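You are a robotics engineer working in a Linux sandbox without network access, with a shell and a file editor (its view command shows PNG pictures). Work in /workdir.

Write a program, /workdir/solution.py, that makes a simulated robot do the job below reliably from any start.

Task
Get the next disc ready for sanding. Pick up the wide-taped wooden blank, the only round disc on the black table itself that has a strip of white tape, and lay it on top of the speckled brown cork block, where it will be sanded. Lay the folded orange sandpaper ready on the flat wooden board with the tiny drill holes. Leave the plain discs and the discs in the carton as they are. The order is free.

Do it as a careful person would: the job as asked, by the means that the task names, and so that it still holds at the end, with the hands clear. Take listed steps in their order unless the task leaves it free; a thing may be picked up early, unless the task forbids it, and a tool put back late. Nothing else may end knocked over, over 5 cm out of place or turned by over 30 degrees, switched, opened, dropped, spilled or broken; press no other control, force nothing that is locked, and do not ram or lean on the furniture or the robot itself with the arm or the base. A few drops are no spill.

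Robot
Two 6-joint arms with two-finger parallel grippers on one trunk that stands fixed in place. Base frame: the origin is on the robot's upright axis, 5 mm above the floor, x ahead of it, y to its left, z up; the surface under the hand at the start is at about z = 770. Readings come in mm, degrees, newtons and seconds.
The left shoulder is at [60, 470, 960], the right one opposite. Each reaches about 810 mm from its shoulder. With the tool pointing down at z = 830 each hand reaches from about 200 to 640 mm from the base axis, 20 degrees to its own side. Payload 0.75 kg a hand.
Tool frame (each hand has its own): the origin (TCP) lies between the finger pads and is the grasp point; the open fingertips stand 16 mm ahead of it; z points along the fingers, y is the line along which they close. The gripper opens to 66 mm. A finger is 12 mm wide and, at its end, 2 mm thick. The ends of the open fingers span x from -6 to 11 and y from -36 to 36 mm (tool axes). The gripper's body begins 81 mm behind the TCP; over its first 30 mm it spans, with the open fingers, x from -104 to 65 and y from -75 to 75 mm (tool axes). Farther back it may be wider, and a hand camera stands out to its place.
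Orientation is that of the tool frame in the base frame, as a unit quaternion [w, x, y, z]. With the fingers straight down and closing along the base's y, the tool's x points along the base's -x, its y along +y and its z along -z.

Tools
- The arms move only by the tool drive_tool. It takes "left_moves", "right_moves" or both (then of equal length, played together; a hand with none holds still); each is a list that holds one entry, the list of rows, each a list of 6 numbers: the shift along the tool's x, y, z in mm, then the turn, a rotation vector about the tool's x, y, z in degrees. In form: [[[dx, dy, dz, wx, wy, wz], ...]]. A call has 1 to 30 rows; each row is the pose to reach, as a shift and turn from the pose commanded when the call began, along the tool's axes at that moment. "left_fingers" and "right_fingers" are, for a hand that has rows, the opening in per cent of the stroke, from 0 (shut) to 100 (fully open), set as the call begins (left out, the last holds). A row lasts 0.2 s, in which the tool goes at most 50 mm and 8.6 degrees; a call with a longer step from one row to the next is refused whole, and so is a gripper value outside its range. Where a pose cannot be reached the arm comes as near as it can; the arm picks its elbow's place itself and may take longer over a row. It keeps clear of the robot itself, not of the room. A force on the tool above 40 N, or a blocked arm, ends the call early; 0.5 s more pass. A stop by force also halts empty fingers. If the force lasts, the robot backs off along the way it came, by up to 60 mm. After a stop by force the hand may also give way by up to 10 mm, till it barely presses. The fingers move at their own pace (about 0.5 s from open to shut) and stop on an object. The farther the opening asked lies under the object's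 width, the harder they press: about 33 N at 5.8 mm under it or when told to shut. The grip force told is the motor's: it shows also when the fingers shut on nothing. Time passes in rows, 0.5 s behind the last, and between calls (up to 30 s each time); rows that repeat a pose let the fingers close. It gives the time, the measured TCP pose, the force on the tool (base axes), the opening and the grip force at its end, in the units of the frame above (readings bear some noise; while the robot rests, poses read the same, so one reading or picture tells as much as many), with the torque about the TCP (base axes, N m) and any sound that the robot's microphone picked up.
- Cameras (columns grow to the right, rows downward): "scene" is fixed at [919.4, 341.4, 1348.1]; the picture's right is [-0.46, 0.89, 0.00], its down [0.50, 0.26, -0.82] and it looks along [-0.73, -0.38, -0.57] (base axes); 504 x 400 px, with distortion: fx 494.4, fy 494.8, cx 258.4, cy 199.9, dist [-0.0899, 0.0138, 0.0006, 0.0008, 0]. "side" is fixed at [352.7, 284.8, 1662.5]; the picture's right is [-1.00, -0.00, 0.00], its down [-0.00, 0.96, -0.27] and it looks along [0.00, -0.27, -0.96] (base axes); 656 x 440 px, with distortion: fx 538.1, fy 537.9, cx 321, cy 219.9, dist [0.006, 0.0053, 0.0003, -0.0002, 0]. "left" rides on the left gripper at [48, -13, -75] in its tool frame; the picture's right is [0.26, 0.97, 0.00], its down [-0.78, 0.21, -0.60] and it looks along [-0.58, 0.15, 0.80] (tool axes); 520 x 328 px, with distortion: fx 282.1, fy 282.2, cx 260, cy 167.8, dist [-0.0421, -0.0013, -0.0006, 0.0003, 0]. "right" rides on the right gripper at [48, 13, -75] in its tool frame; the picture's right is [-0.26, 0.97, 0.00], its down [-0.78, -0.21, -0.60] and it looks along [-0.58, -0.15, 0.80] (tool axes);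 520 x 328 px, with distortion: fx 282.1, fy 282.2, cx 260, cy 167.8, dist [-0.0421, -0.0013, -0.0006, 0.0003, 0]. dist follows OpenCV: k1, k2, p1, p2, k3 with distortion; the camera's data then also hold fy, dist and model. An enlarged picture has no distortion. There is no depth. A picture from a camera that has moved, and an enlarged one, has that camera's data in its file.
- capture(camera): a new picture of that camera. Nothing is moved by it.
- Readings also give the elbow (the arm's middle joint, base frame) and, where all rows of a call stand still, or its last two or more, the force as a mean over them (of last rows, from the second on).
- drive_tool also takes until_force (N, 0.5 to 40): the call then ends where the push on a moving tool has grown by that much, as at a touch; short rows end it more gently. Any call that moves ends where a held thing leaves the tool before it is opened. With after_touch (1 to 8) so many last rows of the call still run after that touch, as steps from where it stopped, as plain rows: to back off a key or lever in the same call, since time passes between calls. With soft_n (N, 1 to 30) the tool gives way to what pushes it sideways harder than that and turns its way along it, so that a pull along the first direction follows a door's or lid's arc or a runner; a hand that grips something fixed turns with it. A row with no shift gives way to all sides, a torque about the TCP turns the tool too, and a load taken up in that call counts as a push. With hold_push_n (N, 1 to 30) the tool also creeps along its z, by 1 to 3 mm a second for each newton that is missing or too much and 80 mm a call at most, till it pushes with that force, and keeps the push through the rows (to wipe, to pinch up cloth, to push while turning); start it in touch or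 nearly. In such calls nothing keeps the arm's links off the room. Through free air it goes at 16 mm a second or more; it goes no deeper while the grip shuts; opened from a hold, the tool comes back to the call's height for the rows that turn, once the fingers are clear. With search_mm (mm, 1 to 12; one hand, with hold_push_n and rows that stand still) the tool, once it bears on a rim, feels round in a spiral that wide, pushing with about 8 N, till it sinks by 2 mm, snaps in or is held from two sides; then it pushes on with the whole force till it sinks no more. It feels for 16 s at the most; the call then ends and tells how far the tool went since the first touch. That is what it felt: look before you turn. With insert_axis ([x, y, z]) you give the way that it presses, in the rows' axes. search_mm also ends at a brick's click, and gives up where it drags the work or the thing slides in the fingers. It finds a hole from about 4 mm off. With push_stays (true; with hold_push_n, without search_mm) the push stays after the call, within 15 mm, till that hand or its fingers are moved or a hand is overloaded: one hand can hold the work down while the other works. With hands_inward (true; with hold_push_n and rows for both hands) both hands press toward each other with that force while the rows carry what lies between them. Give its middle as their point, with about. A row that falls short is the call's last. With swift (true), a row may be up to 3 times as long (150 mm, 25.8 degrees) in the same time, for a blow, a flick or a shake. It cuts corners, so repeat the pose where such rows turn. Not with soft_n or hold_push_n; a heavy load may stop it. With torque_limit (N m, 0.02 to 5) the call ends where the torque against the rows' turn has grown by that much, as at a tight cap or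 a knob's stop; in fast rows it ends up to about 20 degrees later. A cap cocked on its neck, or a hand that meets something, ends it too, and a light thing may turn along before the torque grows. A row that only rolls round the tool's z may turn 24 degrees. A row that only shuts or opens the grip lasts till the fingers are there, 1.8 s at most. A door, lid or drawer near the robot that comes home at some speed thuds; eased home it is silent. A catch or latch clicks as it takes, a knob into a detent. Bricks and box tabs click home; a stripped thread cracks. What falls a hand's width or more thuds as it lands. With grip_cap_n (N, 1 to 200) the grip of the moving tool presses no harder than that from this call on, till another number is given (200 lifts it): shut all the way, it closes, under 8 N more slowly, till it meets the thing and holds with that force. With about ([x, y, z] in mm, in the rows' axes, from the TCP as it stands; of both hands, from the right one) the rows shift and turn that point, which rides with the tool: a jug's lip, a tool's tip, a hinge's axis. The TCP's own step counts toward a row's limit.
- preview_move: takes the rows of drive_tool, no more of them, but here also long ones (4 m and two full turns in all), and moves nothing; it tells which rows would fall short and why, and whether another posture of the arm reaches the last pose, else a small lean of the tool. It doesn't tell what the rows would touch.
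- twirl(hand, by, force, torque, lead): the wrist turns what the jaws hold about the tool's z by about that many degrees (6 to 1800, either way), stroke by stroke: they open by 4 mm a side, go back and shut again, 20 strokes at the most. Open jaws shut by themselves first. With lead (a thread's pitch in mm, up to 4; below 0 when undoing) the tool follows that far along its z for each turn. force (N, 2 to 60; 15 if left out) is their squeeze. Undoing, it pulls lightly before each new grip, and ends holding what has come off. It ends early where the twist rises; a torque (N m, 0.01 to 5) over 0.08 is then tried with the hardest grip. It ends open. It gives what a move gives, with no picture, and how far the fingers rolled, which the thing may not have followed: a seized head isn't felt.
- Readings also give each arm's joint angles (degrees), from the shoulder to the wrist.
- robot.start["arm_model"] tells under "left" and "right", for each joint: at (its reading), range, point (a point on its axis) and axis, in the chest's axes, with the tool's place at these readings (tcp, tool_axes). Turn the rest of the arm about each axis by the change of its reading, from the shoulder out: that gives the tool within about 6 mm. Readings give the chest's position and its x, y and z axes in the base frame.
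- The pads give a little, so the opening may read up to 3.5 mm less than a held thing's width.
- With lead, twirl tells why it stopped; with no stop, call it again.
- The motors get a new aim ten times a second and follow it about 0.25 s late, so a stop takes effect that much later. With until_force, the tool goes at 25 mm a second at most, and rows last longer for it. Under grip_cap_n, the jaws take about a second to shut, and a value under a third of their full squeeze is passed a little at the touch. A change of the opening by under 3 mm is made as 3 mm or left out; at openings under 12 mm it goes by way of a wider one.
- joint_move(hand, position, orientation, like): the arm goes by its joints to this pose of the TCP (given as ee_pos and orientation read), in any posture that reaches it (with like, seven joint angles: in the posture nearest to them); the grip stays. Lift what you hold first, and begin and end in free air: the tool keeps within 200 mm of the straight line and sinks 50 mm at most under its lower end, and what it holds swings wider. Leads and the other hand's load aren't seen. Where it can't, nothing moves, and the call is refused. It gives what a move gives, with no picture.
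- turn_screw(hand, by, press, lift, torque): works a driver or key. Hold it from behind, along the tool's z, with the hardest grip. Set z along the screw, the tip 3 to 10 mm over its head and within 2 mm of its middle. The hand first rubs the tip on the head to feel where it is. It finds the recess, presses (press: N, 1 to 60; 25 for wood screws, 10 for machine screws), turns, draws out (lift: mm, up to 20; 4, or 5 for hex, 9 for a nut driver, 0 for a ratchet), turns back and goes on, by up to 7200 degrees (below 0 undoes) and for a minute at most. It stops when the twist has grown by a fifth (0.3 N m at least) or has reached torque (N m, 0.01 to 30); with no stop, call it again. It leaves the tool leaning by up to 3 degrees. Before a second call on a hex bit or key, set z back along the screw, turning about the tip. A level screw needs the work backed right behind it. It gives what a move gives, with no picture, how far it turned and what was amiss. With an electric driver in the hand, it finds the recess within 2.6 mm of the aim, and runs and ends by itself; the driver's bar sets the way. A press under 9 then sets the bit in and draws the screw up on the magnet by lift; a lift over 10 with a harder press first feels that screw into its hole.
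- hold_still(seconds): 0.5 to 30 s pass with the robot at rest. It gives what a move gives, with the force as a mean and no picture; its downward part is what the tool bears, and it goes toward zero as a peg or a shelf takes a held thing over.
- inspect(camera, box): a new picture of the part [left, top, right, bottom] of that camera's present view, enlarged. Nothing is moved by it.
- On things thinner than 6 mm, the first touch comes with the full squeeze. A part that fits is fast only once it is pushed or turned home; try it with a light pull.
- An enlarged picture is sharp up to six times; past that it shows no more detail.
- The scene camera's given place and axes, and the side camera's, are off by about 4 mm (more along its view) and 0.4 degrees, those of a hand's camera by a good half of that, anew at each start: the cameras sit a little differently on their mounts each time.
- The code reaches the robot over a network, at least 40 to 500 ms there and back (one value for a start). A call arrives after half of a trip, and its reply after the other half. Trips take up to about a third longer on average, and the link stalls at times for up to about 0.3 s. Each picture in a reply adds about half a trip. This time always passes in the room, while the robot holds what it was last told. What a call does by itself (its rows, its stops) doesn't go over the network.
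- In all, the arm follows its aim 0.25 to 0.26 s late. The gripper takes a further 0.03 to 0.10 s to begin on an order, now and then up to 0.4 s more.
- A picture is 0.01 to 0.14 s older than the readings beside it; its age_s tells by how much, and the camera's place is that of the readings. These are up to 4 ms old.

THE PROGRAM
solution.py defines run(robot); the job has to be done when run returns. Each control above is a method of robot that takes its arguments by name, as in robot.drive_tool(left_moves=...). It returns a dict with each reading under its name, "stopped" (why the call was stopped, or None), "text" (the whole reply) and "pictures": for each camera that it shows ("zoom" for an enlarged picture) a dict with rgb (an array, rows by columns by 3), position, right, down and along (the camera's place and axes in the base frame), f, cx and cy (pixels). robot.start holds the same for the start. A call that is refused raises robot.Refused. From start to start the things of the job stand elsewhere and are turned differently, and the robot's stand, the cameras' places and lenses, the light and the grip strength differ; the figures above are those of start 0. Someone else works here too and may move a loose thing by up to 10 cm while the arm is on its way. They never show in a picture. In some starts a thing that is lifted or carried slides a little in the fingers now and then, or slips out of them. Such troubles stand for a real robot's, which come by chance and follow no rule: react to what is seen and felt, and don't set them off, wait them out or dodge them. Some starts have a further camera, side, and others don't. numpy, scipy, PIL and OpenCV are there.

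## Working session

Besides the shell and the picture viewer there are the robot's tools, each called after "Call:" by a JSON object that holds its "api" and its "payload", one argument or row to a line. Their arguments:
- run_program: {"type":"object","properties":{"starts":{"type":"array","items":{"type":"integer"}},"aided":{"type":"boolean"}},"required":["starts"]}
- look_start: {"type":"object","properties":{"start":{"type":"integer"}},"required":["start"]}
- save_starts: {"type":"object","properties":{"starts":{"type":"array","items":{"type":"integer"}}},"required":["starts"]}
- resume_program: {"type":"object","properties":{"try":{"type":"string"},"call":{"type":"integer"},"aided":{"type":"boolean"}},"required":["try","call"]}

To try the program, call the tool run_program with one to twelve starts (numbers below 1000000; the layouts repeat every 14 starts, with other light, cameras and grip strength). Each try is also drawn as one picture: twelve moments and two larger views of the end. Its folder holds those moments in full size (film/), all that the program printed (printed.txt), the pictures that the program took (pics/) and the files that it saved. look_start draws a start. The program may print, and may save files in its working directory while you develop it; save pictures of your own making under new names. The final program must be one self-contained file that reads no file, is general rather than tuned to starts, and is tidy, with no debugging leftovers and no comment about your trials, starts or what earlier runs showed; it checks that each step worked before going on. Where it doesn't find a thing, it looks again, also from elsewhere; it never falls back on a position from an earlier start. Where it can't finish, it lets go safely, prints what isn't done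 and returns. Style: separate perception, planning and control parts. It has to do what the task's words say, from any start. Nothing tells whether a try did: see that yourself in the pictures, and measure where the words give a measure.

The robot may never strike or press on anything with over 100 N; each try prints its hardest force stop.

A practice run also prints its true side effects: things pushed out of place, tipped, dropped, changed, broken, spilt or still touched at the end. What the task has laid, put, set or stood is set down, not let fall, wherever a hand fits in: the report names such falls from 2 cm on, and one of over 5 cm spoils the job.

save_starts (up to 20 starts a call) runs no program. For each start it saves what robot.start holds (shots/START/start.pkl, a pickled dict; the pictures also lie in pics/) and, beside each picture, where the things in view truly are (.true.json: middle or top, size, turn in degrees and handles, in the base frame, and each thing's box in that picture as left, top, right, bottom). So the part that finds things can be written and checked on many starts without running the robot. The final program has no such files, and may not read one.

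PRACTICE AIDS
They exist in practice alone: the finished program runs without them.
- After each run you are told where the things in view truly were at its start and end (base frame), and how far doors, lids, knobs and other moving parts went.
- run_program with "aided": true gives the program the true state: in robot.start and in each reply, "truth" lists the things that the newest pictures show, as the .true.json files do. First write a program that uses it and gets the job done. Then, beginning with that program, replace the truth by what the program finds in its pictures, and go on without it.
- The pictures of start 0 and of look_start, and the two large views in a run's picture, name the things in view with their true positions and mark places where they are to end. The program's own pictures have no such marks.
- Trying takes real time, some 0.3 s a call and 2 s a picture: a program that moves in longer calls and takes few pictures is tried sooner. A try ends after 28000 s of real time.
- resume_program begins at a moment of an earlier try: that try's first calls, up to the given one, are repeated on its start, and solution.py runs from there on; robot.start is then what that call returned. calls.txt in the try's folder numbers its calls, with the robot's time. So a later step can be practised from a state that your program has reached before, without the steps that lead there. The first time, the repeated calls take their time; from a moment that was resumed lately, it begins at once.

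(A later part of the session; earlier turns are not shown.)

View /tmp/m70206s.png

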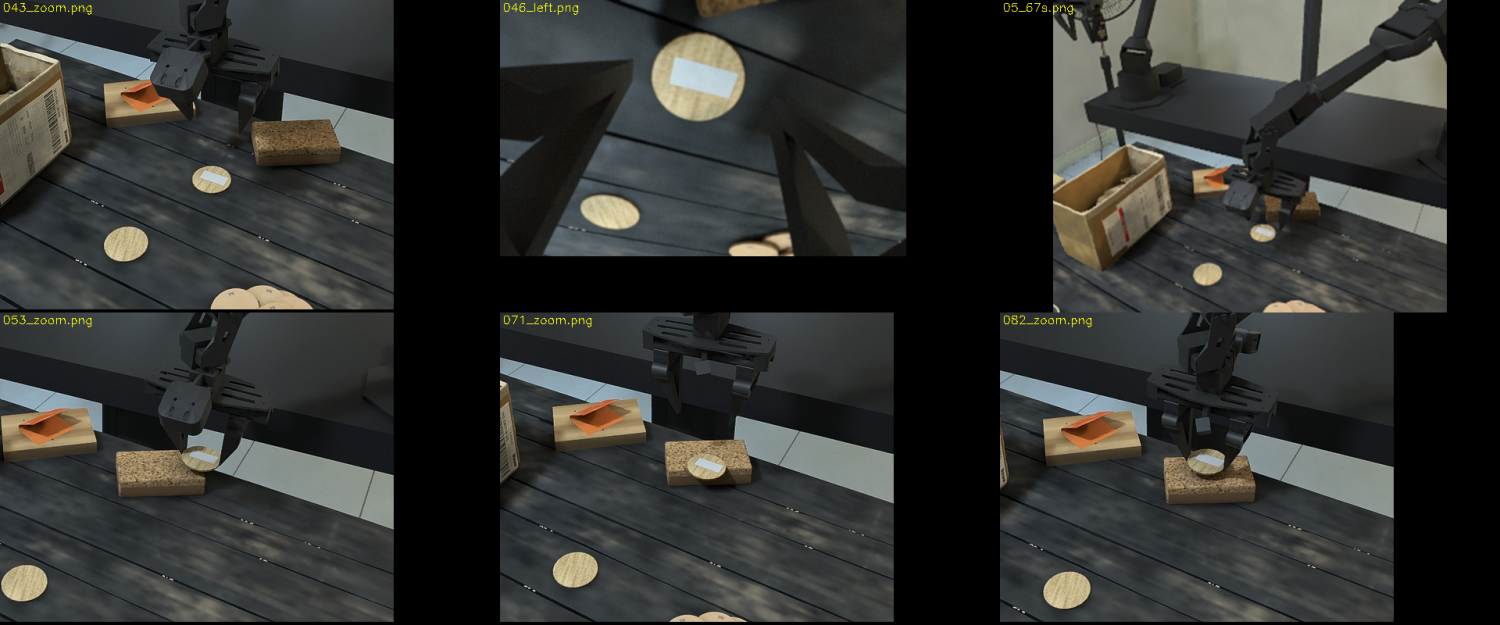

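Call:
{"api": "run_program", "payload": {
  "starts": [129584,443017,167848,780391,109862,228569,411046,114919,729310,92395,407088,86881]
}}

```text
start 129584: the program ran to its end; ended at 87 s after 53 calls; force stops 0; side effects: none; picture: runs/022_start129584/film.png
truly, at the start (base frame, mm): wide-taped wooden blank middle [384.0, 13.0, 771.0], turned -92.0 degrees; sanding block middle [403.0, 264.0, 785.0], turned -33.0 degrees; folded sandpaper middle [540.0, -79.0, 780.0], its own corners [[504.0, -59.0, 770.0], [506.0, -67.0, 801.0], [569.0, -57.0, 801.0], [567.0, -48.0, 770.0]], 53% lying open; scrap backing board top [406.0, -96.0, 788.0], turned 73.0 degrees; sanded wooden disc middle [530.0, 175.0, 778.0], turned -92.0 degrees; sanded wooden disc middle [523.0, 161.0, 771.0], turned -92.0 degrees; sanded wooden disc middle [539.0, 193.0, 774.0], turned -92.0 degrees; sanded wooden disc middle [528.0, 144.0, 775.0], turned -92.0 degrees; sanded wooden disc middle [546.0, 167.0, 782.0], turned -92.0 degrees; white tape strip middle [381.0, 15.0, 773.0], turned -88.0 degrees; sanded wooden disc middle [547.0, 121.0, 776.0], turned -93.0 degrees; sanded wooden disc middle [577.0, 185.0, 771.0], turned -92.0 degrees; sanded wooden disc middle [588.0, 178.0, 774.0], turned -92.0 degrees; sanded wooden disc middle [586.0, 151.0, 778.0], turned -92.0 degrees; cordless drill middle [397.0, 462.0, 809.0], turned -92.0 degrees; small tape roll middle [529.0, 377.0, 779.0], turned -92.0 degrees
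truly, at the end (base frame, mm): wide-taped wooden blank middle [404.0, 264.0, 801.0], turned -97.0 degrees; sanding block middle [403.0, 264.0, 785.0], turned -33.0 degrees; folded sandpaper middle [406.0, -98.0, 798.0], its own corners [[377.0, -69.0, 788.0], [376.0, -77.0, 819.0], [439.0, -85.0, 819.0], [440.0, -76.0, 788.0]], 53% lying open; scrap backing board top [406.0, -96.0, 788.0], turned 73.0 degrees; drill battery middle [305.0, 497.0, 806.0], turned -92.0 degrees; cordless drill middle [397.0, 462.0, 809.0], turned -92.0 degrees; drill trigger middle [428.0, 490.0, 807.0], slid to -0.0 (shut 0.0, open 8.0); black cash book cover middle [375.0, 520.0, 777.0], turned to -0.0 degrees (shut 0.0, open 175.0); black cash book middle [375.0, 519.0, 774.0], turned -92.0 degrees; patterned exercise book cover middle [450.0, 513.0, 781.0], turned to -0.0 degrees (shut 0.0, open 175.0); patterned exercise book middle [450.0, 512.0, 779.0], turned -89.0 degrees; wooden key fob middle [435.0, -273.0, 835.0], turned -75.0 degrees; stapled order booklet middle [456.0, 485.0, 771.0], turned -86.0 degrees; white tape strip middle [402.0, 267.0, 803.0], turned -93.0 degrees; shrink-wrapped fob pack middle [429.0, -273.0, 802.0], turned -90.0 degrees; narrow-taped wooden blank middle [471.0, -259.0, 847.0], turned -90.0 degrees
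truly, parts that move: drill trigger slides from 0 (shut) to 8 (open) mm: -0 at the start, -0 to -0 on the way, -0 at the end; black cash book cover turns from 0 (shut) to 175 (open) degrees: -0 at the start, -0 to -0 on the way, -0 at the end; drill direction switch slides from -3 (shut) to 3 (open) mm: 3 at the start, 3 to 3 on the way, 3 at the end; drill torque collar turns from 0 (shut) to 288 (open) degrees: 288 at the start, 288 to 288 on the way, 288 at the end; patterned exercise book cover turns from 0 (shut) to 175 (open) degrees: -0 at the start, -0 to -0 on the way, -0 at the end
Done: the taped disc lies on the cork block and the sandpaper on the drilled board.

start 443017: the program ran to its end; ended at 81 s after 53 calls; force stops 0; side effects: none; picture: runs/022_start443017/film.png
truly, at the start (base frame, mm): wide-taped wooden blank middle [409.0, 27.0, 767.0], turned -96.0 degrees; sanding block middle [306.0, 34.0, 781.0], turned -25.0 degrees; folded sandpaper middle [559.0, -75.0, 776.0], its own corners [[524.0, -52.0, 766.0], [525.0, -61.0, 797.0], [589.0, -54.0, 797.0], [588.0, -45.0, 766.0]], 53% lying open; scrap backing board top [311.0, -84.0, 784.0], turned -9.0 degrees; scrap backing board middle [311.0, -84.0, 775.0], turned -9.0 degrees; white tape strip middle [475.0, -241.0, 847.0], turned -28.0 degrees; wooden key fob middle [441.0, -261.0, 830.0], turned -79.0 degrees; white tape strip middle [406.0, 30.0, 769.0], turned -92.0 degrees; narrow-taped wooden blank middle [478.0, -249.0, 843.0], turned -93.0 degrees; wooden blank middle [467.0, -210.0, 811.0], turned 90.0 degrees; wooden blank middle [479.0, -211.0, 820.0], turned 3.0 degrees; wooden blank middle [477.0, -211.0, 812.0], turned -33.0 degrees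; wooden blank middle [443.0, -212.0, 786.0], turned 77.0 degrees; wooden blank middle [483.0, -261.0, 837.0], turned -56.0 degrees; shrink-wrapped fob pack middle [435.0, -261.0, 798.0], turned -93.0 degrees; wooden blank middle [492.0, -256.0, 838.0], turned -23.0 degrees
truly, at the end (base frame, mm): wide-taped wooden blank middle [305.0, 33.0, 797.0], turned -101.0 degrees; sanding block middle [306.0, 35.0, 781.0], turned -25.0 degrees; folded sandpaper middle [309.0, -87.0, 794.0], its own corners [[300.0, -47.0, 784.0], [294.0, -54.0, 817.0], [345.0, -94.0, 815.0], [350.0, -87.0, 784.0]], 54% lying open; scrap backing board top [311.0, -84.0, 784.0], turned -9.0 degrees; drill battery middle [361.0, 515.0, 801.0], turned -96.0 degrees; cordless drill middle [451.0, 475.0, 805.0], turned -96.0 degrees; black cash book cover middle [433.0, 535.0, 773.0], turned to -0.0 degrees (shut 0.0, open 175.0); black cash book middle [433.0, 533.0, 770.0], turned -95.0 degrees; drill trigger middle [483.0, 501.0, 803.0], slid to -0.0 (shut 0.0, open 8.0); wooden key fob middle [441.0, -261.0, 830.0], turned -79.0 degrees; shrink-wrapped fob pack middle [435.0, -261.0, 798.0], turned -93.0 degrees; wooden blank middle [483.0, -261.0, 837.0], turned -56.0 degrees; narrow-taped wooden blank middle [478.0, -249.0, 843.0], turned -93.0 degrees; white tape strip middle [475.0, -241.0, 847.0], turned -28.0 degrees; drill torque collar middle [535.0, 513.0, 803.0], turned to 288.0 degrees (shut 0.0, open 288.0); patterned exercise book cover middle [507.0, 523.0, 777.0], turned to -0.0 degrees (shut 0.0, open 175.0)
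truly, parts that move: black cash book cover turns from 0 (shut) to 175 (open) degrees: -0 at the start, -0 to -0 on the way, -0 at the end; drill trigger slides from 0 (shut) to 8 (open) mm: -0 at the start, -0 to -0 on the way, -0 at the end; drill torque collar turns from 0 (shut) to 288 (open) degrees: 288 at the start, 288 to 288 on the way, 288 at the end; patterned exercise book cover turns from 0 (shut) to 175 (open) degrees: -0 at the start, -0 to -0 on the way, -0 at the end
Done: the taped disc lies on the cork block and the sandpaper on the drilled board.

start 167848: the program ran to its end; ended at 87 s after 55 calls; force stops 0; side effects: none; picture: runs/022_start167848/film.png
truly, at the start (base frame, mm): wide-taped wooden blank middle [367.0, -37.0, 777.0], turned -90.0 degrees; sanding block middle [281.0, 70.0, 791.0], turned 124.0 degrees; folded sandpaper middle [526.0, -124.0, 786.0], its own corners [[490.0, -105.0, 776.0], [491.0, -113.0, 807.0], [554.0, -100.0, 807.0], [552.0, -92.0, 776.0]], 53% lying open; scrap backing board top [403.0, -142.0, 794.0], turned 103.0 degrees; white tape strip middle [459.0, -298.0, 856.0], turned -22.0 degrees; narrow-taped wooden blank middle [463.0, -305.0, 853.0], turned -88.0 degrees; wooden blank middle [469.0, -317.0, 847.0], turned -50.0 degrees; wooden blank middle [478.0, -311.0, 848.0], turned -17.0 degrees; wooden blank middle [491.0, -312.0, 846.0], turned 48.0 degrees; wooden blank middle [501.0, -303.0, 848.0], turned -13.0 degrees; wooden blank middle [509.0, -283.0, 851.0], turned 120.0 degrees; wooden key fob middle [428.0, -321.0, 840.0], turned -73.0 degrees; wooden blank middle [500.0, -309.0, 840.0], turned 87.0 degrees; wooden blank middle [513.0, -293.0, 843.0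], turned 27.0 degrees; wooden blank middle [490.0, -297.0, 836.0], turned -31.0 degrees; open carton middle [498.0, -292.0, 843.0], turned -88.0 degrees
truly, at the end (base frame, mm): wide-taped wooden blank middle [282.0, 72.0, 807.0], turned -88.0 degrees; sanding block middle [279.0, 70.0, 791.0], turned 124.0 degrees; folded sandpaper middle [406.0, -138.0, 804.0], its own corners [[368.0, -121.0, 794.0], [370.0, -129.0, 825.0], [432.0, -112.0, 825.0], [430.0, -104.0, 794.0]], 53% lying open; scrap backing board top [403.0, -142.0, 794.0], turned 103.0 degrees; drill battery middle [271.0, 444.0, 811.0], turned -90.0 degrees; cordless drill middle [364.0, 413.0, 815.0], turned -90.0 degrees; drill trigger middle [394.0, 441.0, 812.0], slid to -0.0 (shut 0.0, open 8.0); black cash book cover middle [340.0, 470.0, 783.0], turned to -0.0 degrees (shut 0.0, open 175.0); black cash book middle [340.0, 468.0, 780.0], turned -90.0 degrees; drill direction switch middle [407.0, 420.0, 816.0], slid to 3.0 (shut -3.0, open 3.0); drill torque collar middle [444.0, 458.0, 813.0], turned to 288.0 degrees (shut 0.0, open 288.0); chuck sleeve middle [449.0, 489.0, 813.0], turned to 0.0 degrees (shut 0.0, open 180.0); patterned exercise book cover middle [416.0, 466.0, 787.0], turned to -0.0 degrees (shut 0.0, open 175.0); wooden key fob middle [428.0, -321.0, 840.0], turned -73.0 degrees; patterned exercise book middle [416.0, 464.0, 785.0], turned -87.0 degrees; stapled order booklet middle [423.0, 437.0, 776.0], turned -84.0 degrees
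truly, parts that move: drill trigger slides from 0 (shut) to 8 (open) mm: -0 at the start, -0 to -0 on the way, -0 at the end; black cash book cover turns from 0 (shut) to 175 (open) degrees: -0 at the start, -0 to -0 on the way, -0 at the end; drill direction switch slides from -3 (shut) to 3 (open) mm: 3 at the start, 3 to 3 on the way, 3 at the end; drill torque collar turns from 0 (shut) to 288 (open) degrees: 288 at the start, 288 to 288 on the way, 288 at the end; chuck sleeve turns from 0 (shut) to 180 (open) degrees: 0 at the start, 0 to 0 on the way, 0 at the end; patterned exercise book cover turns from 0 (shut) to 175 (open) degrees: -0 at the start, -0 to -0 on the way, -0 at the end
Done: the taped disc lies on the cork block and the sandpaper on the drilled board.

start 780391: the program ran to its end; ended at 96 s after 53 calls; force stops 0; side effects: none; picture: runs/022_start780391/film.png
truly, at the start (base frame, mm): wide-taped wooden blank middle [424.0, -6.0, 782.0], turned -86.0 degrees; sanding block middle [339.0, 106.0, 795.0], turned 118.0 degrees; folded sandpaper middle [589.0, -82.0, 790.0], its own corners [[551.0, -65.0, 781.0], [553.0, -73.0, 812.0], [615.0, -56.0, 812.0], [613.0, -48.0, 781.0]], 53% lying open; scrap backing board top [375.0, -125.0, 798.0], turned 85.0 degrees; scrap backing board middle [375.0, -125.0, 789.0], turned 85.0 degrees; white tape strip middle [421.0, -4.0, 784.0], turned -82.0 degrees; white tape strip middle [534.0, -260.0, 861.0], turned -18.0 degrees; wooden key fob middle [504.0, -285.0, 845.0], turned -69.0 degrees; wooden blank middle [521.0, -231.0, 826.0], turned 100.0 degrees; wooden blank middle [533.0, -229.0, 835.0], turned 13.0 degrees; wooden blank middle [497.0, -236.0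, 801.0], turned 87.0 degrees; narrow-taped wooden blank middle [538.0, -267.0, 858.0], turned -84.0 degrees; shrink-wrapped fob pack middle [498.0, -286.0, 813.0], turned -84.0 degrees; wooden blank middle [545.0, -278.0, 852.0], turned -46.0 degrees; sanded wooden disc middle [547.0, 156.0, 782.0], turned -86.0 degrees; sanded wooden disc middle [554.0, 140.0, 785.0], turned -86.0 degrees
truly, at the end (base frame, mm): wide-taped wooden blank middle [337.0, 105.0, 812.0], turned -89.0 degrees; sanding block middle [335.0, 104.0, 795.0], turned 118.0 degrees; folded sandpaper middle [372.0, -127.0, 808.0], its own corners [[348.0, -93.0, 799.0], [346.0, -101.0, 830.0], [408.0, -118.0, 830.0], [410.0, -110.0, 799.0]], 53% lying open; scrap backing board top [375.0, -125.0, 798.0], turned 85.0 degrees; drill battery middle [296.0, 467.0, 816.0], turned -86.0 degrees; cordless drill middle [392.0, 443.0, 820.0], turned -86.0 degrees; drill trigger middle [419.0, 473.0, 817.0], slid to -0.0 (shut 0.0, open 8.0); black cash book cover middle [363.0, 498.0, 788.0], turned to -0.0 degrees (shut 0.0, open 175.0); black cash book middle [364.0, 497.0, 785.0], turned -86.0 degrees; drill direction switch middle [434.0, 453.0, 820.0], slid to 3.0 (shut -3.0, open 3.0); drill torque collar middle [468.0, 494.0, 818.0], turned to 288.0 degrees (shut 0.0, open 288.0); patterned exercise book cover middle [439.0, 499.0, 792.0], turned to -0.0 degrees (shut 0.0, open 175.0); patterned exercise book middle [439.0, 497.0, 790.0], turned -83.0 degrees; stapled order booklet middle [448.0, 471.0, 781.0], turned -80.0 degrees; drill speed slider middle [495.0, 453.0, 818.0], slid to 0.0 (shut 0.0, open 10.0); wooden key fob middle [504.0, -285.0, 845.0], turned -69.0 degrees
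truly, parts that move: drill trigger slides from 0 (shut) to 8 (open) mm: -0 at the start, -0 to -0 on the way, -0 at the end; black cash book cover turns from 0 (shut) to 175 (open) degrees: -0 at the start, -0 to -0 on the way, -0 at the end; drill direction switch slides from -3 (shut) to 3 (open) mm: 3 at the start, 3 to 3 on the way, 3 at the end; drill torque collar turns from 0 (shut) to 288 (open) degrees: 288 at the start, 288 to 288 on the way, 288 at the end; patterned exercise book cover turns from 0 (shut) to 175 (open) degrees: -0 at the start, -0 to -0 on the way, -0 at the end; chuck sleeve turns from 0 (shut) to 180 (open) degrees: 0 at the start, 0 to 0 on the way, 0 at the end; drill speed slider slides from 0 (shut) to 10 (open) mm: 0 at the start, 0 to 0 on the way, 0 at the end
Done: the taped disc lies on the cork block and the sandpaper on the drilled board.

start 109862: the program ran to its end; ended at 93 s after 67 calls; force stops 0; side effects: none; picture: runs/022_start109862/film.png
truly, at the start (base frame, mm): wide-taped wooden blank middle [407.0, 86.0, 777.0], turned -84.0 degrees; sanding block middle [361.0, 173.0, 790.0], turned -119.0 degrees; folded sandpaper middle [575.0, 17.0, 785.0], its own corners [[536.0, 32.0, 775.0], [539.0, 24.0, 806.0], [600.0, 44.0, 806.0], [597.0, 52.0, 775.0]], 53% lying open; scrap backing board top [374.0, -1.0, 793.0], turned 16.0 degrees; scrap backing board middle [374.0, -1.0, 784.0], turned 16.0 degrees; white tape strip middle [527.0, -163.0, 856.0], turned -16.0 degrees; wooden key fob middle [498.0, -190.0, 840.0], turned -67.0 degrees; wooden blank middle [524.0, -133.0, 829.0], turned 15.0 degrees; narrow-taped wooden blank middle [531.0, -170.0, 852.0], turned -82.0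 degrees; wooden blank middle [539.0, -181.0, 846.0], turned -44.0 degrees; shrink-wrapped fob pack middle [491.0, -190.0, 807.0], turned -82.0 degrees; wooden blank middle [547.0, -174.0, 847.0], turned -11.0 degrees; white tape strip middle [404.0, 88.0, 778.0], turned -80.0 degrees; wooden blank middle [574.0, -143.0, 851.0], turned 126.0 degrees; wooden blank middle [557.0, -159.0, 835.0], turned -25.0 degrees; wooden blank middle [559.0, -174.0, 846.0], turned 54.0 degrees
truly, at the end (base frame, mm): wide-taped wooden blank middle [390.0, 263.0, 807.0], turned -82.0 degrees; sanding block middle [390.0, 264.0, 790.0], turned -118.0 degrees; folded sandpaper middle [377.0, 1.0, 803.0], its own corners [[360.0, 38.0, 793.0], [356.0, 31.0, 824.0], [414.0, 3.0, 824.0], [417.0, 11.0, 793.0]], 54% lying open; scrap backing board top [374.0, -1.0, 793.0], turned 16.0 degrees; drill battery middle [262.0, 555.0, 811.0], turned -84.0 degrees; cordless drill middle [358.0, 534.0, 814.0], turned -84.0 degrees; black cash book cover middle [328.0, 588.0, 782.0], turned to -0.0 degrees (shut 0.0, open 175.0); black cash book middle [328.0, 587.0, 779.0], turned -84.0 degrees; drill torque collar middle [432.0, 587.0, 812.0], turned to 288.0 degrees (shut 0.0, open 288.0); drill speed slider middle [461.0, 548.0, 813.0], slid to 0.0 (shut 0.0, open 10.0); patterned exercise book cover middle [403.0, 592.0, 786.0], turned to -0.0 degrees (shut 0.0, open 175.0); patterned exercise book middle [404.0, 590.0, 784.0], turned -81.0 degrees; stapled order booklet middle [413.0, 564.0, 776.0], turned -78.0 degrees; chuck sleeve middle [435.0, 618.0, 813.0], turned to 0.0 degrees (shut 0.0, open 180.0); white tape strip middle [387.0, 265.0, 808.0], turned -78.0 degrees; small tape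 roll middle [501.0, 467.0, 784.0], turned -84.0 degrees
truly, parts that move: drill direction switch slides from -3 (shut) to 3 (open) mm: 3 at the start, 3 to 3 on the way, 3 at the end; drill trigger slides from 0 (shut) to 8 (open) mm: -0 at the start, -0 to -0 on the way, -0 at the end; black cash book cover turns from 0 (shut) to 175 (open) degrees: -0 at the start, -0 to -0 on the way, -0 at the end; drill torque collar turns from 0 (shut) to 288 (open) degrees: 288 at the start, 288 to 288 on the way, 288 at the end; drill speed slider slides from 0 (shut) to 10 (open) mm: 0 at the start, 0 to 0 on the way, 0 at the end; patterned exercise book cover turns from 0 (shut) to 175 (open) degrees: -0 at the start, -0 to -0 on the way, -0 at the end; chuck sleeve turns from 0 (shut) to 180 (open) degrees: 0 at the start, 0 to 0 on the way, 0 at the end
Setback: the taped disc is not before the fingers.
Done: the taped disc lies on the cork block and the sandpaper on the drilled board.

start 228569: the program ran to its end; ended at 79 s after 53 calls; force stops 0; side effects: none; picture: runs/022_start228569/film.png
truly, at the start (base frame, mm): wide-taped wooden blank middle [378.0, 42.0, 782.0], turned -89.0 degrees; sanding block middle [390.0, 158.0, 796.0], turned -57.0 degrees; folded sandpaper middle [539.0, -42.0, 791.0], its own corners [[502.0, -24.0, 781.0], [504.0, -32.0, 812.0], [566.0, -18.0, 812.0], [564.0, -10.0, 781.0]], 53% lying open; scrap backing board top [323.0, -97.0, 799.0], turned 82.0 degrees; scrap backing board middle [323.0, -97.0, 790.0], turned 82.0 degrees; white tape strip middle [475.0, -217.0, 862.0], turned -21.0 degrees; wooden blank middle [463.0, -188.0, 826.0], turned 97.0 degrees; wooden blank middle [475.0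, -187.0, 835.0], turned 10.0 degrees; wooden key fob middle [444.0, -241.0, 846.0], turned -72.0 degrees; narrow-taped wooden blank middle [479.0, -225.0, 858.0], turned -87.0 degrees; wooden blank middle [465.0, -195.0, 811.0], turned -67.0 degrees; wooden blank middle [485.0, -236.0, 852.0], turned -49.0 degrees; wooden blank middle [494.0, -230.0, 853.0], turned -16.0 degrees; shrink-wrapped fob pack middle [438.0, -242.0, 813.0], turned -87.0 degrees; wooden blank middle [524.0, -201.0, 856.0], turned 121.0 degrees; wooden blank middle [506.0, -216.0, 841.0], turned -30.0 degrees
truly, at the end (base frame, mm): wide-taped wooden blank middle [392.0, 154.0, 812.0], turned -86.0 degrees; sanding block middle [393.0, 154.0, 796.0], turned -57.0 degrees; folded sandpaper middle [325.0, -93.0, 809.0], its own corners [[303.0, -59.0, 799.0], [300.0, -67.0, 830.0], [361.0, -86.0, 830.0], [364.0, -78.0, 799.0]], 53% lying open; scrap backing board top [323.0, -97.0, 799.0], turned 82.0 degrees; drill battery middle [273.0, 521.0, 817.0], turned -89.0 degrees; cordless drill middle [367.0, 492.0, 820.0], turned -89.0 degrees; drill trigger middle [396.0, 521.0, 818.0], slid to -0.0 (shut 0.0, open 8.0); drill direction switch middle [410.0, 499.0, 821.0], slid to 3.0 (shut -3.0, open 3.0); black cash book cover middle [342.0, 548.0, 788.0], turned to -0.0 degrees (shut 0.0, open 175.0); black cash book middle [342.0, 547.0, 785.0], turned -89.0 degrees; drill torque collar middle [446.0, 538.0, 818.0], turned to 288.0 degrees (shut 0.0, open 288.0); patterned exercise book cover middle [418.0, 545.0, 792.0], turned to -0.0 degrees (shut 0.0, open 175.0); patterned exercise book middle [418.0, 544.0, 790.0], turned -86.0 degrees; stapled order booklet middle [425.0, 517.0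, 782.0], turned -83.0 degrees; wooden key fob middle [444.0, -241.0, 846.0], turned -72.0 degrees; paper receipt middle [497.0, 551.0, 793.0], its own corners [[473.0, 593.0, 793.0], [475.0, 508.0, 792.0], [521.0, 509.0, 792.0], [519.0, 594.0, 793.0]], 100% lying open
truly, parts that move: drill trigger slides from 0 (shut) to 8 (open) mm: -0 at the start, -0 to -0 on the way, -0 at the end; drill direction switch slides from -3 (shut) to 3 (open) mm: 3 at the start, 3 to 3 on the way, 3 at the end; black cash book cover turns from 0 (shut) to 175 (open) degrees: -0 at the start, -0 to -0 on the way, -0 at the end; drill torque collar turns from 0 (shut) to 288 (open) degrees: 288 at the start, 288 to 288 on the way, 288 at the end; patterned exercise book cover turns from 0 (shut) to 175 (open) degrees: -0 at the start, -0 to -0 on the way, -0 at the end; chuck sleeve turns from 0 (shut) to 180 (open) degrees: 0 at the start, 0 to 0 on the way, 0 at the end
Done: the taped disc lies on the cork block and the sandpaper on the drilled board.

start 411046: the program ran to its end; ended at 123 s after 74 calls; force stops 0; side effects: none; picture: runs/022_start411046/film.png
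truly, at the start (base frame, mm): wide-taped wooden blank middle [437.0, -64.0, 783.0], turned -85.0 degrees; sanding block middle [452.0, 195.0, 797.0], turned -29.0 degrees; folded sandpaper middle [604.0, -136.0, 792.0], its own corners [[565.0, -121.0, 782.0], [568.0, -129.0, 813.0], [629.0, -110.0, 813.0], [627.0, -102.0, 782.0]], 53% lying open; scrap backing board top [353.0, -110.0, 800.0], turned -76.0 degrees; scrap backing board middle [353.0, -110.0, 791.0], turned -76.0 degrees; white tape strip middle [434.0, -62.0, 785.0], turned -81.0 degrees; sanded wooden disc middle [563.0, 115.0, 790.0], turned -85.0 degrees; sanded wooden disc middle [557.0, 101.0, 783.0], turned -85.0 degrees; sanded wooden disc middle [564.0, 84.0, 787.0], turned -85.0 degrees; sanded wooden disc middle [569.0, 134.0, 786.0], turned -85.0 degrees; sanded wooden disc middle [579.0, 109.0, 793.0], turned -85.0 degrees; sanded wooden disc middle [586.0, 63.0, 788.0], turned -86.0 degrees; cordless drill middle [396.0, 384.0, 821.0], turned -85.0 degrees; sanded wooden disc middle [608.0, 131.0, 783.0], turned -85.0 degrees; drill direction switch middle [438.0, 395.0, 822.0], slid to 3.0 (shut -3.0, open 3.0); drill battery middle [300.0, 407.0, 818.0], turned -85.0 degrees
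truly, at the end (base frame, mm): wide-taped wooden blank middle [451.0, 194.0, 813.0], turned -83.0 degrees; sanding block middle [449.0, 192.0, 797.0], turned -29.0 degrees; folded sandpaper middle [352.0, -113.0, 810.0], its own corners [[328.0, -79.0, 800.0], [326.0, -87.0, 831.0], [388.0, -104.0, 831.0], [390.0, -96.0, 800.0]], 53% lying open; scrap backing board top [353.0, -110.0, 800.0], turned -76.0 degrees; drill battery middle [300.0, 407.0, 818.0], turned -85.0 degrees; black cash book cover middle [367.0, 439.0, 789.0], turned to -0.0 degrees (shut 0.0, open 175.0); black cash book middle [367.0, 438.0, 786.0], turned -85.0 degrees; drill trigger middle [423.0, 415.0, 819.0], slid to -0.0 (shut 0.0, open 8.0); cordless drill middle [396.0, 384.0, 821.0], turned -85.0 degrees; drill direction switch middle [438.0, 395.0, 822.0], slid to 3.0 (shut -3.0, open 3.0); drill torque collar middle [471.0, 437.0, 819.0], turned to 288.0 degrees (shut 0.0, open 288.0); patterned exercise book cover middle [442.0, 441.0, 793.0], turned to -0.0 degrees (shut 0.0, open 175.0); patterned exercise book middle [443.0, 440.0, 791.0], turned -82.0 degrees; stapled order booklet middle [452.0, 413.0, 783.0], turned -79.0 degrees; drill speed slider middle [499.0, 397.0, 819.0], slid to 0.0 (shut 0.0, open 10.0); wooden key fob middle [523.0, -342.0, 847.0], turned -68.0 degrees
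truly, parts that move: drill direction switch slides from -3 (shut) to 3 (open) mm: 3 at the start, 3 to 3 on the way, 3 at the end; black cash book cover turns from 0 (shut) to 175 (open) degrees: -0 at the start, -0 to -0 on the way, -0 at the end; drill trigger slides from 0 (shut) to 8 (open) mm: -0 at the start, -0 to -0 on the way, -0 at the end; drill torque collar turns from 0 (shut) to 288 (open) degrees: 288 at the start, 288 to 288 on the way, 288 at the end; patterned exercise book cover turns from 0 (shut) to 175 (open) degrees: -0 at the start, -0 to -0 on the way, -0 at the end; drill speed slider slides from 0 (shut) to 10 (open) mm: 0 at the start, 0 to 0 on the way, 0 at the end
Done: the taped disc lies on the cork block and the sandpaper on the drilled board.

start 114919: the program ran to its end; ended at 84 s after 53 calls; force stops 0; side effects: none; picture: runs/022_start114919/film.png
truly, at the start (base frame, mm): wide-taped wooden blank middle [419.0, -11.0, 783.0], turned -84.0 degrees; sanding block middle [319.0, 165.0, 796.0], turned -28.0 degrees; folded sandpaper middle [587.0, -80.0, 792.0], its own corners [[549.0, -65.0, 782.0], [551.0, -73.0, 813.0], [612.0, -53.0, 813.0], [610.0, -45.0, 782.0]], 53% lying open; scrap backing board top [363.0, -178.0, 799.0], turned 96.0 degrees; scrap backing board middle [363.0, -178.0, 790.0], turned 96.0 degrees; white tape strip middle [540.0, -260.0, 862.0], turned -16.0 degrees; wooden key fob middle [511.0, -287.0, 846.0], turned -67.0 degrees; narrow-taped wooden blank middle [544.0, -267.0, 859.0], turned -82.0 degrees; wooden blank middle [525.0, -232.0, 827.0], turned 102.0 degrees; wooden blank middle [537.0, -230.0, 836.0], turned 15.0 degrees; wooden blank middle [552.0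, -278.0, 853.0], turned -44.0 degrees; wooden blank middle [502.0, -238.0, 802.0], turned 89.0 degrees; shrink-wrapped fob pack middle [505.0, -288.0, 814.0], turned -81.0 degrees; wooden blank middle [560.0, -271.0, 853.0], turned -11.0 degrees; wooden blank middle [572.0, -271.0, 852.0], turned 54.0 degrees; wooden blank middle [570.0, -256.0, 842.0], turned -25.0 degrees
truly, at the end (base frame, mm): wide-taped wooden blank middle [321.0, 163.0, 813.0], turned -81.0 degrees; sanding block middle [318.0, 162.0, 796.0], turned -28.0 degrees; folded sandpaper middle [364.0, -179.0, 810.0], its own corners [[339.0, -146.0, 800.0], [337.0, -154.0, 831.0], [399.0, -169.0, 831.0], [401.0, -160.0, 800.0]], 53% lying open; scrap backing board top [363.0, -178.0, 799.0], turned 96.0 degrees; drill battery middle [272.0, 456.0, 817.0], turned -84.0 degrees; cordless drill middle [368.0, 436.0, 821.0], turned -84.0 degrees; drill trigger middle [394.0, 467.0, 818.0], slid to -0.0 (shut 0.0, open 8.0); black cash book cover middle [338.0, 490.0, 789.0], turned to -0.0 degrees (shut 0.0, open 175.0); black cash book middle [338.0, 488.0, 786.0], turned -83.0 degrees; drill direction switch middle [410.0, 447.0, 822.0], slid to 3.0 (shut -3.0, open 3.0); drill torque collar middle [442.0, 490.0, 819.0], turned to 288.0 degrees (shut 0.0, open 288.0); chuck sleeve middle [444.0, 520.0, 819.0], turned to 0.0 degrees (shut 0.0, open 180.0); patterned exercise book cover middle [413.0, 494.0, 793.0], turned to -0.0 degrees (shut 0.0, open 175.0); patterned exercise book middle [413.0, 492.0, 791.0], turned -81.0 degrees; stapled order booklet middle [423.0, 466.0, 782.0], turned -77.0 degrees; drill speed slider middle [471.0, 450.0, 819.0], slid to 0.0 (shut 0.0, open 10.0)
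truly, parts that move: drill trigger slides from 0 (shut) to 8 (open) mm: -0 at the start, -0 to -0 on the way, -0 at the end; black cash book cover turns from 0 (shut) to 175 (open) degrees: -0 at the start, -0 to -0 on the way, -0 at the end; drill torque collar turns from 0 (shut) to 288 (open) degrees: 288 at the start, 288 to 288 on the way, 288 at the end; chuck sleeve turns from 0 (shut) to 180 (open) degrees: 0 at the start, 0 to 0 on the way, 0 at the end; patterned exercise book cover turns from 0 (shut) to 175 (open) degrees: -0 at the start, -0 to -0 on the way, -0 at the end; drill speed slider slides from 0 (shut) to 10 (open) mm: 0 at the start, 0 to 0 on the way, 0 at the end; drill direction switch slides from -3 (shut) to 3 (open) mm: 3 at the start, 3 to 3 on the way, 3 at the end
Done: the taped disc lies on the cork block and the sandpaper on the drilled board.

start 729310: the program ran to its end; ended at 88 s after 55 calls; force stops 0; side effects: none; picture: runs/022_start729310/film.png
truly, at the start (base frame, mm): wide-taped wooden blank middle [408.0, 78.0, 780.0], turned -84.0 degrees; sanding block middle [297.0, 160.0, 793.0], turned -111.0 degrees; folded sandpaper middle [576.0, 10.0, 788.0], its own corners [[538.0, 25.0, 778.0], [540.0, 17.0, 809.0], [601.0, 37.0, 809.0], [598.0, 45.0, 778.0]], 53% lying open; scrap backing board top [444.0, -36.0, 796.0], turned 6.0 degrees; white tape strip middle [405.0, 80.0, 781.0], turned -80.0 degrees; scrap backing board middle [444.0, -36.0, 787.0], turned 6.0 degrees; sanded wooden disc middle [531.0, 230.0, 783.0], turned -84.0 degrees; sanded wooden disc middle [524.0, 246.0, 780.0], turned -84.0 degrees; sanded wooden disc middle [529.0, 260.0, 786.0], turned -84.0 degrees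; sanded wooden disc middle [553.0, 209.0, 784.0], turned -84.0 degrees; sanded wooden disc middle [545.0, 254.0, 790.0], turned -83.0 degrees; sanded wooden disc middle [534.0, 279.0, 783.0], turned -84.0 degrees; wooden blank middle [552.0, 56.0, 780.0], turned -64.0 degrees; white tape strip middle [529.0, -170.0, 859.0], turned -16.0 degrees; wooden key fob middle [500.0, -197.0, 843.0], turned -67.0 degrees; wooden blank middle [515.0, -142.0, 823.0], turned 103.0 degrees
truly, at the end (base frame, mm): wide-taped wooden blank middle [298.0, 160.0, 810.0], turned -85.0 degrees; sanding block middle [297.0, 162.0, 793.0], turned -111.0 degrees; folded sandpaper middle [444.0, -35.0, 806.0], its own corners [[414.0, -7.0, 796.0], [413.0, -15.0, 827.0], [477.0, -19.0, 827.0], [478.0, -11.0, 796.0]], 53% lying open; scrap backing board top [444.0, -36.0, 796.0], turned 6.0 degrees; drill battery middle [259.0, 545.0, 814.0], turned -84.0 degrees; cordless drill middle [355.0, 525.0, 817.0], turned -84.0 degrees; drill trigger middle [381.0, 557.0, 815.0], slid to -0.0 (shut 0.0, open 8.0); black cash book cover middle [325.0, 579.0, 785.0], turned to -0.0 degrees (shut 0.0, open 175.0); black cash book middle [325.0, 578.0, 782.0], turned -83.0 degrees; drill torque collar middle [429.0, 579.0, 815.0], turned to 288.0 degrees (shut 0.0, open 288.0); drill speed slider middle [458.0, 540.0, 816.0], slid to 0.0 (shut 0.0, open 10.0); patterned exercise book cover middle [400.0, 583.0, 789.0], turned to -0.0 degrees (shut 0.0, open 175.0); patterned exercise book middle [400.0, 582.0, 787.0], turned -81.0 degrees; stapled order booklet middle [410.0, 556.0, 779.0], turned -77.0 degrees; chuck sleeve middle [431.0, 610.0, 816.0], turned to 0.0 degrees (shut 0.0, open 180.0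); small tape roll middle [498.0, 460.0, 787.0], turned -84.0 degrees
truly, parts that move: drill direction switch slides from -3 (shut) to 3 (open) mm: 3 at the start, 3 to 3 on the way, 3 at the end; drill trigger slides from 0 (shut) to 8 (open) mm: -0 at the start, -0 to -0 on the way, -0 at the end; black cash book cover turns from 0 (shut) to 175 (open) degrees: -0 at the start, -0 to -0 on the way, -0 at the end; drill torque collar turns from 0 (shut) to 288 (open) degrees: 288 at the start, 288 to 288 on the way, 288 at the end; drill speed slider slides from 0 (shut) to 10 (open) mm: 0 at the start, 0 to 0 on the way, 0 at the end; patterned exercise book cover turns from 0 (shut) to 175 (open) degrees: -0 at the start, -0 to -0 on the way, -0 at the end; chuck sleeve turns from 0 (shut) to 180 (open) degrees: 0 at the start, 0 to 0 on the way, 0 at the end
Done: the taped disc lies on the cork block and the sandpaper on the drilled board.

start 92395: the program ran to its end; ended at 131 s after 80 calls; force stops 0; side effects: none; picture: runs/022_start92395/film.png
truly, at the start (base frame, mm): wide-taped wooden blank middle [352.0, 44.0, 768.0], turned -90.0 degrees; sanding block middle [300.0, 253.0, 781.0], turned 86.0 degrees; folded sandpaper middle [513.0, -42.0, 777.0], its own corners [[476.0, -23.0, 767.0], [477.0, -31.0, 798.0], [540.0, -18.0, 798.0], [538.0, -9.0, 767.0]], 53% lying open; scrap backing board top [274.0, -87.0, 784.0], turned -147.0 degrees; white tape strip middle [447.0, -216.0, 847.0], turned -22.0 degrees; wooden blank middle [447.0, -186.0, 821.0], turned 9.0 degrees; scrap backing board middle [274.0, -87.0, 775.0], turned -147.0 degrees; narrow-taped wooden blank middle [451.0, -224.0, 844.0], turned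 -87.0 degrees; wooden key fob middle [416.0, -240.0, 831.0], turned -73.0 degrees; wooden blank middle [457.0, -235.0, 838.0], turned -49.0 degrees; wooden blank middle [457.0, -197.0, 809.0], turned 5.0 degrees; wooden blank middle [466.0, -229.0, 838.0], turned -17.0 degrees; wooden blank middle [496.0, -201.0, 842.0], turned 120.0 degrees; wooden blank middle [478.0, -215.0, 827.0], turned -31.0 degrees; shrink-wrapped fob pack middle [410.0, -240.0, 799.0], turned -87.0 degrees; wooden blank middle [479.0, -230.0, 837.0], turned 48.0 degrees
truly, at the end (base frame, mm): wide-taped wooden blank middle [297.0, 247.0, 798.0], turned -76.0 degrees; sanding block middle [299.0, 246.0, 781.0], turned 85.0 degrees; folded sandpaper middle [275.0, -87.0, 795.0], its own corners [[253.0, -52.0, 785.0], [250.0, -60.0, 816.0], [311.0, -80.0, 816.0], [313.0, -72.0, 785.0]], 53% lying open; scrap backing board top [274.0, -87.0, 784.0], turned -147.0 degrees; drill battery middle [253.0, 524.0, 802.0], turned -90.0 degrees; cordless drill middle [346.0, 494.0, 806.0], turned -90.0 degrees; drill trigger middle [376.0, 522.0, 803.0], slid to -0.0 (shut 0.0, open 8.0); drill direction switch middle [389.0, 501.0, 807.0], slid to 3.0 (shut -3.0, open 3.0); black cash book cover middle [322.0, 550.0, 774.0], turned to -0.0 degrees (shut 0.0, open 175.0); black cash book middle [322.0, 549.0, 771.0], turned -89.0 degrees; drill torque collar middle [425.0, 540.0, 804.0], turned to 288.0 degrees (shut 0.0, open 288.0); drill speed slider middle [450.0, 498.0, 804.0], slid to 0.0 (shut 0.0, open 10.0); patterned exercise book cover middle [397.0, 547.0, 778.0], turned to -0.0 degrees (shut 0.0, open 175.0); patterned exercise book middle [397.0, 545.0, 776.0], turned -87.0 degrees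; chuck sleeve middle [431.0, 570.0, 804.0], turned to 0.0 degrees (shut 0.0, open 180.0); stapled order booklet middle [404.0, 518.0, 767.0], turned -83.0 degrees
truly, parts that move: drill trigger slides from 0 (shut) to 8 (open) mm: -0 at the start, -0 to -0 on the way, -0 at the end; drill direction switch slides from -3 (shut) to 3 (open) mm: 3 at the start, 3 to 3 on the way, 3 at the end; black cash book cover turns from 0 (shut) to 175 (open) degrees: -0 at the start, -0 to -0 on the way, -0 at the end; drill torque collar turns from 0 (shut) to 288 (open) degrees: 288 at the start, 288 to 288 on the way, 288 at the end; drill speed slider slides from 0 (shut) to 10 (open) mm: 0 at the start, 0 to 0 on the way, 0 at the end; patterned exercise book cover turns from 0 (shut) to 175 (open) degrees: -0 at the start, -0 to -0 on the way, -0 at the end; chuck sleeve turns from 0 (shut) to 180 (open) degrees: 0 at the start, 0 to 0 on the way, 0 at the end
Setback: a move ended early: stopped in row 13 (left hand): the held thing left the tool; the commanded pose is now the measured one.
Setback: a move ended early: stopped in row 5 (left hand): the held thing left the tool; the commanded pose is now the measured one.
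Done: the taped disc lies on the cork block and the sandpaper on the drilled board.

start 407088: the program ran to its end; ended at 89 s after 61 calls; force stops 0; side effects: none; picture: runs/022_start407088/film.png
truly, at the start (base frame, mm): wide-taped wooden blank middle [420.0, 116.0, 782.0], turned -95.0 degrees; sanding block middle [319.0, 195.0, 796.0], turned 118.0 degrees; folded sandpaper middle [571.0, 16.0, 791.0], its own corners [[536.0, 38.0, 781.0], [537.0, 30.0, 812.0], [601.0, 37.0, 812.0], [600.0, 46.0, 781.0]], 53% lying open; scrap backing board top [309.0, -37.0, 799.0], turned 125.0 degrees; scrap backing board middle [309.0, -37.0, 790.0], turned 125.0 degrees; white tape strip middle [490.0, -151.0, 862.0], turned -27.0 degrees; wooden key fob middle [456.0, -172.0, 846.0], turned -78.0 degrees; narrow-taped wooden blank middle [493.0, -159.0, 858.0], turned -93.0 degrees; wooden blank middle [493.0, -121.0, 835.0], turned 4.0 degrees; wooden blank middle [498.0, -171.0, 852.0], turned -55.0 degrees; shrink-wrapped fob pack middle [450.0, -172.0, 813.0], turned -93.0 degrees; wooden blank middle [507.0, -166.0, 853.0], turned -22.0 degrees; wooden blank middle [519.0, -168.0, 852.0], turned 43.0 degrees; wooden blank middle [520.0, -153.0, 841.0], turned -36.0 degrees; wooden blank middle [540.0, -141.0, 856.0], turned 115.0 degrees; wooden blank middle [531.0, -160.0, 854.0], turned -18.0 degrees
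truly, at the end (base frame, mm): wide-taped wooden blank middle [367.0, 222.0, 812.0], turned -89.0 degrees; sanding block middle [364.0, 224.0, 796.0], turned 119.0 degrees; folded sandpaper middle [309.0, -38.0, 809.0], its own corners [[292.0, -1.0, 799.0], [288.0, -9.0, 830.0], [346.0, -36.0, 830.0], [350.0, -29.0, 799.0]], 53% lying open; scrap backing board top [309.0, -37.0, 799.0], turned 125.0 degrees; drill battery middle [366.0, 604.0, 817.0], turned -95.0 degrees; cordless drill middle [457.0, 565.0, 820.0], turned -95.0 degrees; drill trigger middle [488.0, 590.0, 818.0], slid to -0.0 (shut 0.0, open 8.0); white tape strip middle [364.0, 224.0, 814.0], turned -85.0 degrees; black cash book cover middle [437.0, 624.0, 788.0], turned to -0.0 degrees (shut 0.0, open 175.0); black cash book middle [437.0, 622.0, 785.0], turned -95.0 degrees; drill torque collar middle [540.0, 603.0, 818.0], turned to 288.0 degrees (shut 0.0, open 288.0); patterned exercise book cover middle [512.0, 613.0, 792.0], turned to -0.0 degrees (shut 0.0, open 175.0); patterned exercise book middle [512.0, 611.0, 790.0], turned -92.0 degrees; stapled order booklet middle [516.0, 584.0, 782.0], turned -89.0 degrees; chuck sleeve middle [548.0, 633.0, 818.0], turned to 0.0 degrees (shut 0.0, open 180.0); wooden key fob middle [456.0, -172.0, 846.0], turned -78.0 degrees
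truly, parts that move: drill trigger slides from 0 (shut) to 8 (open) mm: -0 at the start, -0 to -0 on the way, -0 at the end; black cash book cover turns from 0 (shut) to 175 (open) degrees: -0 at the start, -0 to -0 on the way, -0 at the end; drill torque collar turns from 0 (shut) to 288 (open) degrees: 288 at the start, 288 to 288 on the way, 288 at the end; patterned exercise book cover turns from 0 (shut) to 175 (open) degrees: -0 at the start, -0 to -0 on the way, -0 at the end; chuck sleeve turns from 0 (shut) to 180 (open) degrees: 0 at the start, 0 to 0 on the way, 0 at the end
Setback: things are not as surveyed at the taped disc.
Setback: a move ended early: stopped in row 10 (left hand): the held thing left the tool; the commanded pose is now the measured one.
Done: the taped disc lies on the cork block and the sandpaper on the drilled board.

start 86881: the program ran to its end; ended at 86 s after 53 calls; force stops 0; side effects: none; picture: runs/022_start86881/film.png
truly, at the start (base frame, mm): wide-taped wooden blank middle [380.0, 27.0, 774.0], turned -87.0 degrees; sanding block middle [323.0, 207.0, 787.0], turned 122.0 degrees; folded sandpaper middle [544.0, -52.0, 783.0], its own corners [[506.0, -34.0, 773.0], [508.0, -43.0, 804.0], [570.0, -26.0, 804.0], [568.0, -18.0, 773.0]], 53% lying open; scrap backing board top [362.0, -72.0, 790.0], turned -26.0 degrees; scrap backing board middle [362.0, -72.0, 781.0], turned -26.0 degrees; white tape strip middle [485.0, -229.0, 853.0], turned -20.0 degrees; wooden blank middle [484.0, -198.0, 827.0], turned 12.0 degrees; wooden blank middle [473.0, -199.0, 818.0], turned 99.0 degrees; narrow-taped wooden blank middle [489.0, -236.0, 850.0], turned -85.0 degrees; wooden key fob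 middle [455.0, -254.0, 837.0], turned -70.0 degrees; white tape strip middle [377.0, 29.0, 776.0], turned -83.0 degrees; wooden blank middle [449.0, -205.0, 793.0], turned 85.0 degrees; wooden blank middle [496.0, -247.0, 844.0], turned -47.0 degrees; wooden blank middle [505.0, -241.0, 844.0], turned -15.0 degrees; wooden blank middle [534.0, -211.0, 848.0], turned 123.0 degrees; wooden blank middle [516.0, -226.0, 833.0], turned -29.0 degrees
truly, at the end (base frame, mm): wide-taped wooden blank middle [326.0, 205.0, 804.0], turned -86.0 degrees; sanding block middle [324.0, 207.0, 787.0], turned 122.0 degrees; folded sandpaper middle [361.0, -72.0, 801.0], its own corners [[338.0, -38.0, 791.0], [335.0, -46.0, 822.0], [397.0, -64.0, 822.0], [399.0, -56.0, 791.0]], 53% lying open; scrap backing board top [362.0, -72.0, 790.0], turned -26.0 degrees; drill battery middle [261.0, 503.0, 808.0], turned -87.0 degrees; cordless drill middle [356.0, 477.0, 812.0], turned -87.0 degrees; drill trigger middle [384.0, 506.0, 809.0], slid to -0.0 (shut 0.0, open 8.0); drill direction switch middle [398.0, 485.0, 813.0], slid to 3.0 (shut -3.0, open 3.0); black cash book cover middle [329.0, 532.0, 780.0], turned to -0.0 degrees (shut 0.0, open 175.0); black cash book middle [329.0, 531.0, 777.0], turned -87.0 degrees; drill torque collar middle [433.0, 526.0, 810.0], turned to 288.0 degrees (shut 0.0, open 288.0); patterned exercise book cover middle [405.0, 532.0, 784.0], turned to -0.0 degrees (shut 0.0, open 175.0); patterned exercise book middle [405.0, 530.0, 782.0], turned -84.0 degrees; chuck sleeve middle [437.0, 556.0, 810.0], turned to 0.0 degrees (shut 0.0, open 180.0); drill chuck middle [438.0, 560.0, 810.0], turned to 0.0 degrees (shut 0.0, open 360.0); drill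 speed slider middle [460.0, 485.0, 810.0], slid to 0.0 (shut 0.0, open 10.0)
truly, parts that move: drill trigger slides from 0 (shut) to 8 (open) mm: -0 at the start, -0 to -0 on the way, -0 at the end; drill direction switch slides from -3 (shut) to 3 (open) mm: 3 at the start, 3 to 3 on the way, 3 at the end; black cash book cover turns from 0 (shut) to 175 (open) degrees: -0 at the start, -0 to -0 on the way, -0 at the end; drill torque collar turns from 0 (shut) to 288 (open) degrees: 288 at the start, 288 to 288 on the way, 288 at the end; patterned exercise book cover turns from 0 (shut) to 175 (open) degrees: -0 at the start, -0 to -0 on the way, -0 at the end; chuck sleeve turns from 0 (shut) to 180 (open) degrees: 0 at the start, 0 to 0 on the way, 0 at the end; drill speed slider slides from 0 (shut) to 10 (open) mm: 0 at the start, 0 to 0 on the way, 0 at the end; drill chuck turns from 0 (shut) to 360 (open) degrees: 0 at the start, 0 to 0 on the way, 0 at the end
Done: the taped disc lies on the cork block and the sandpaper on the drilled board.
```

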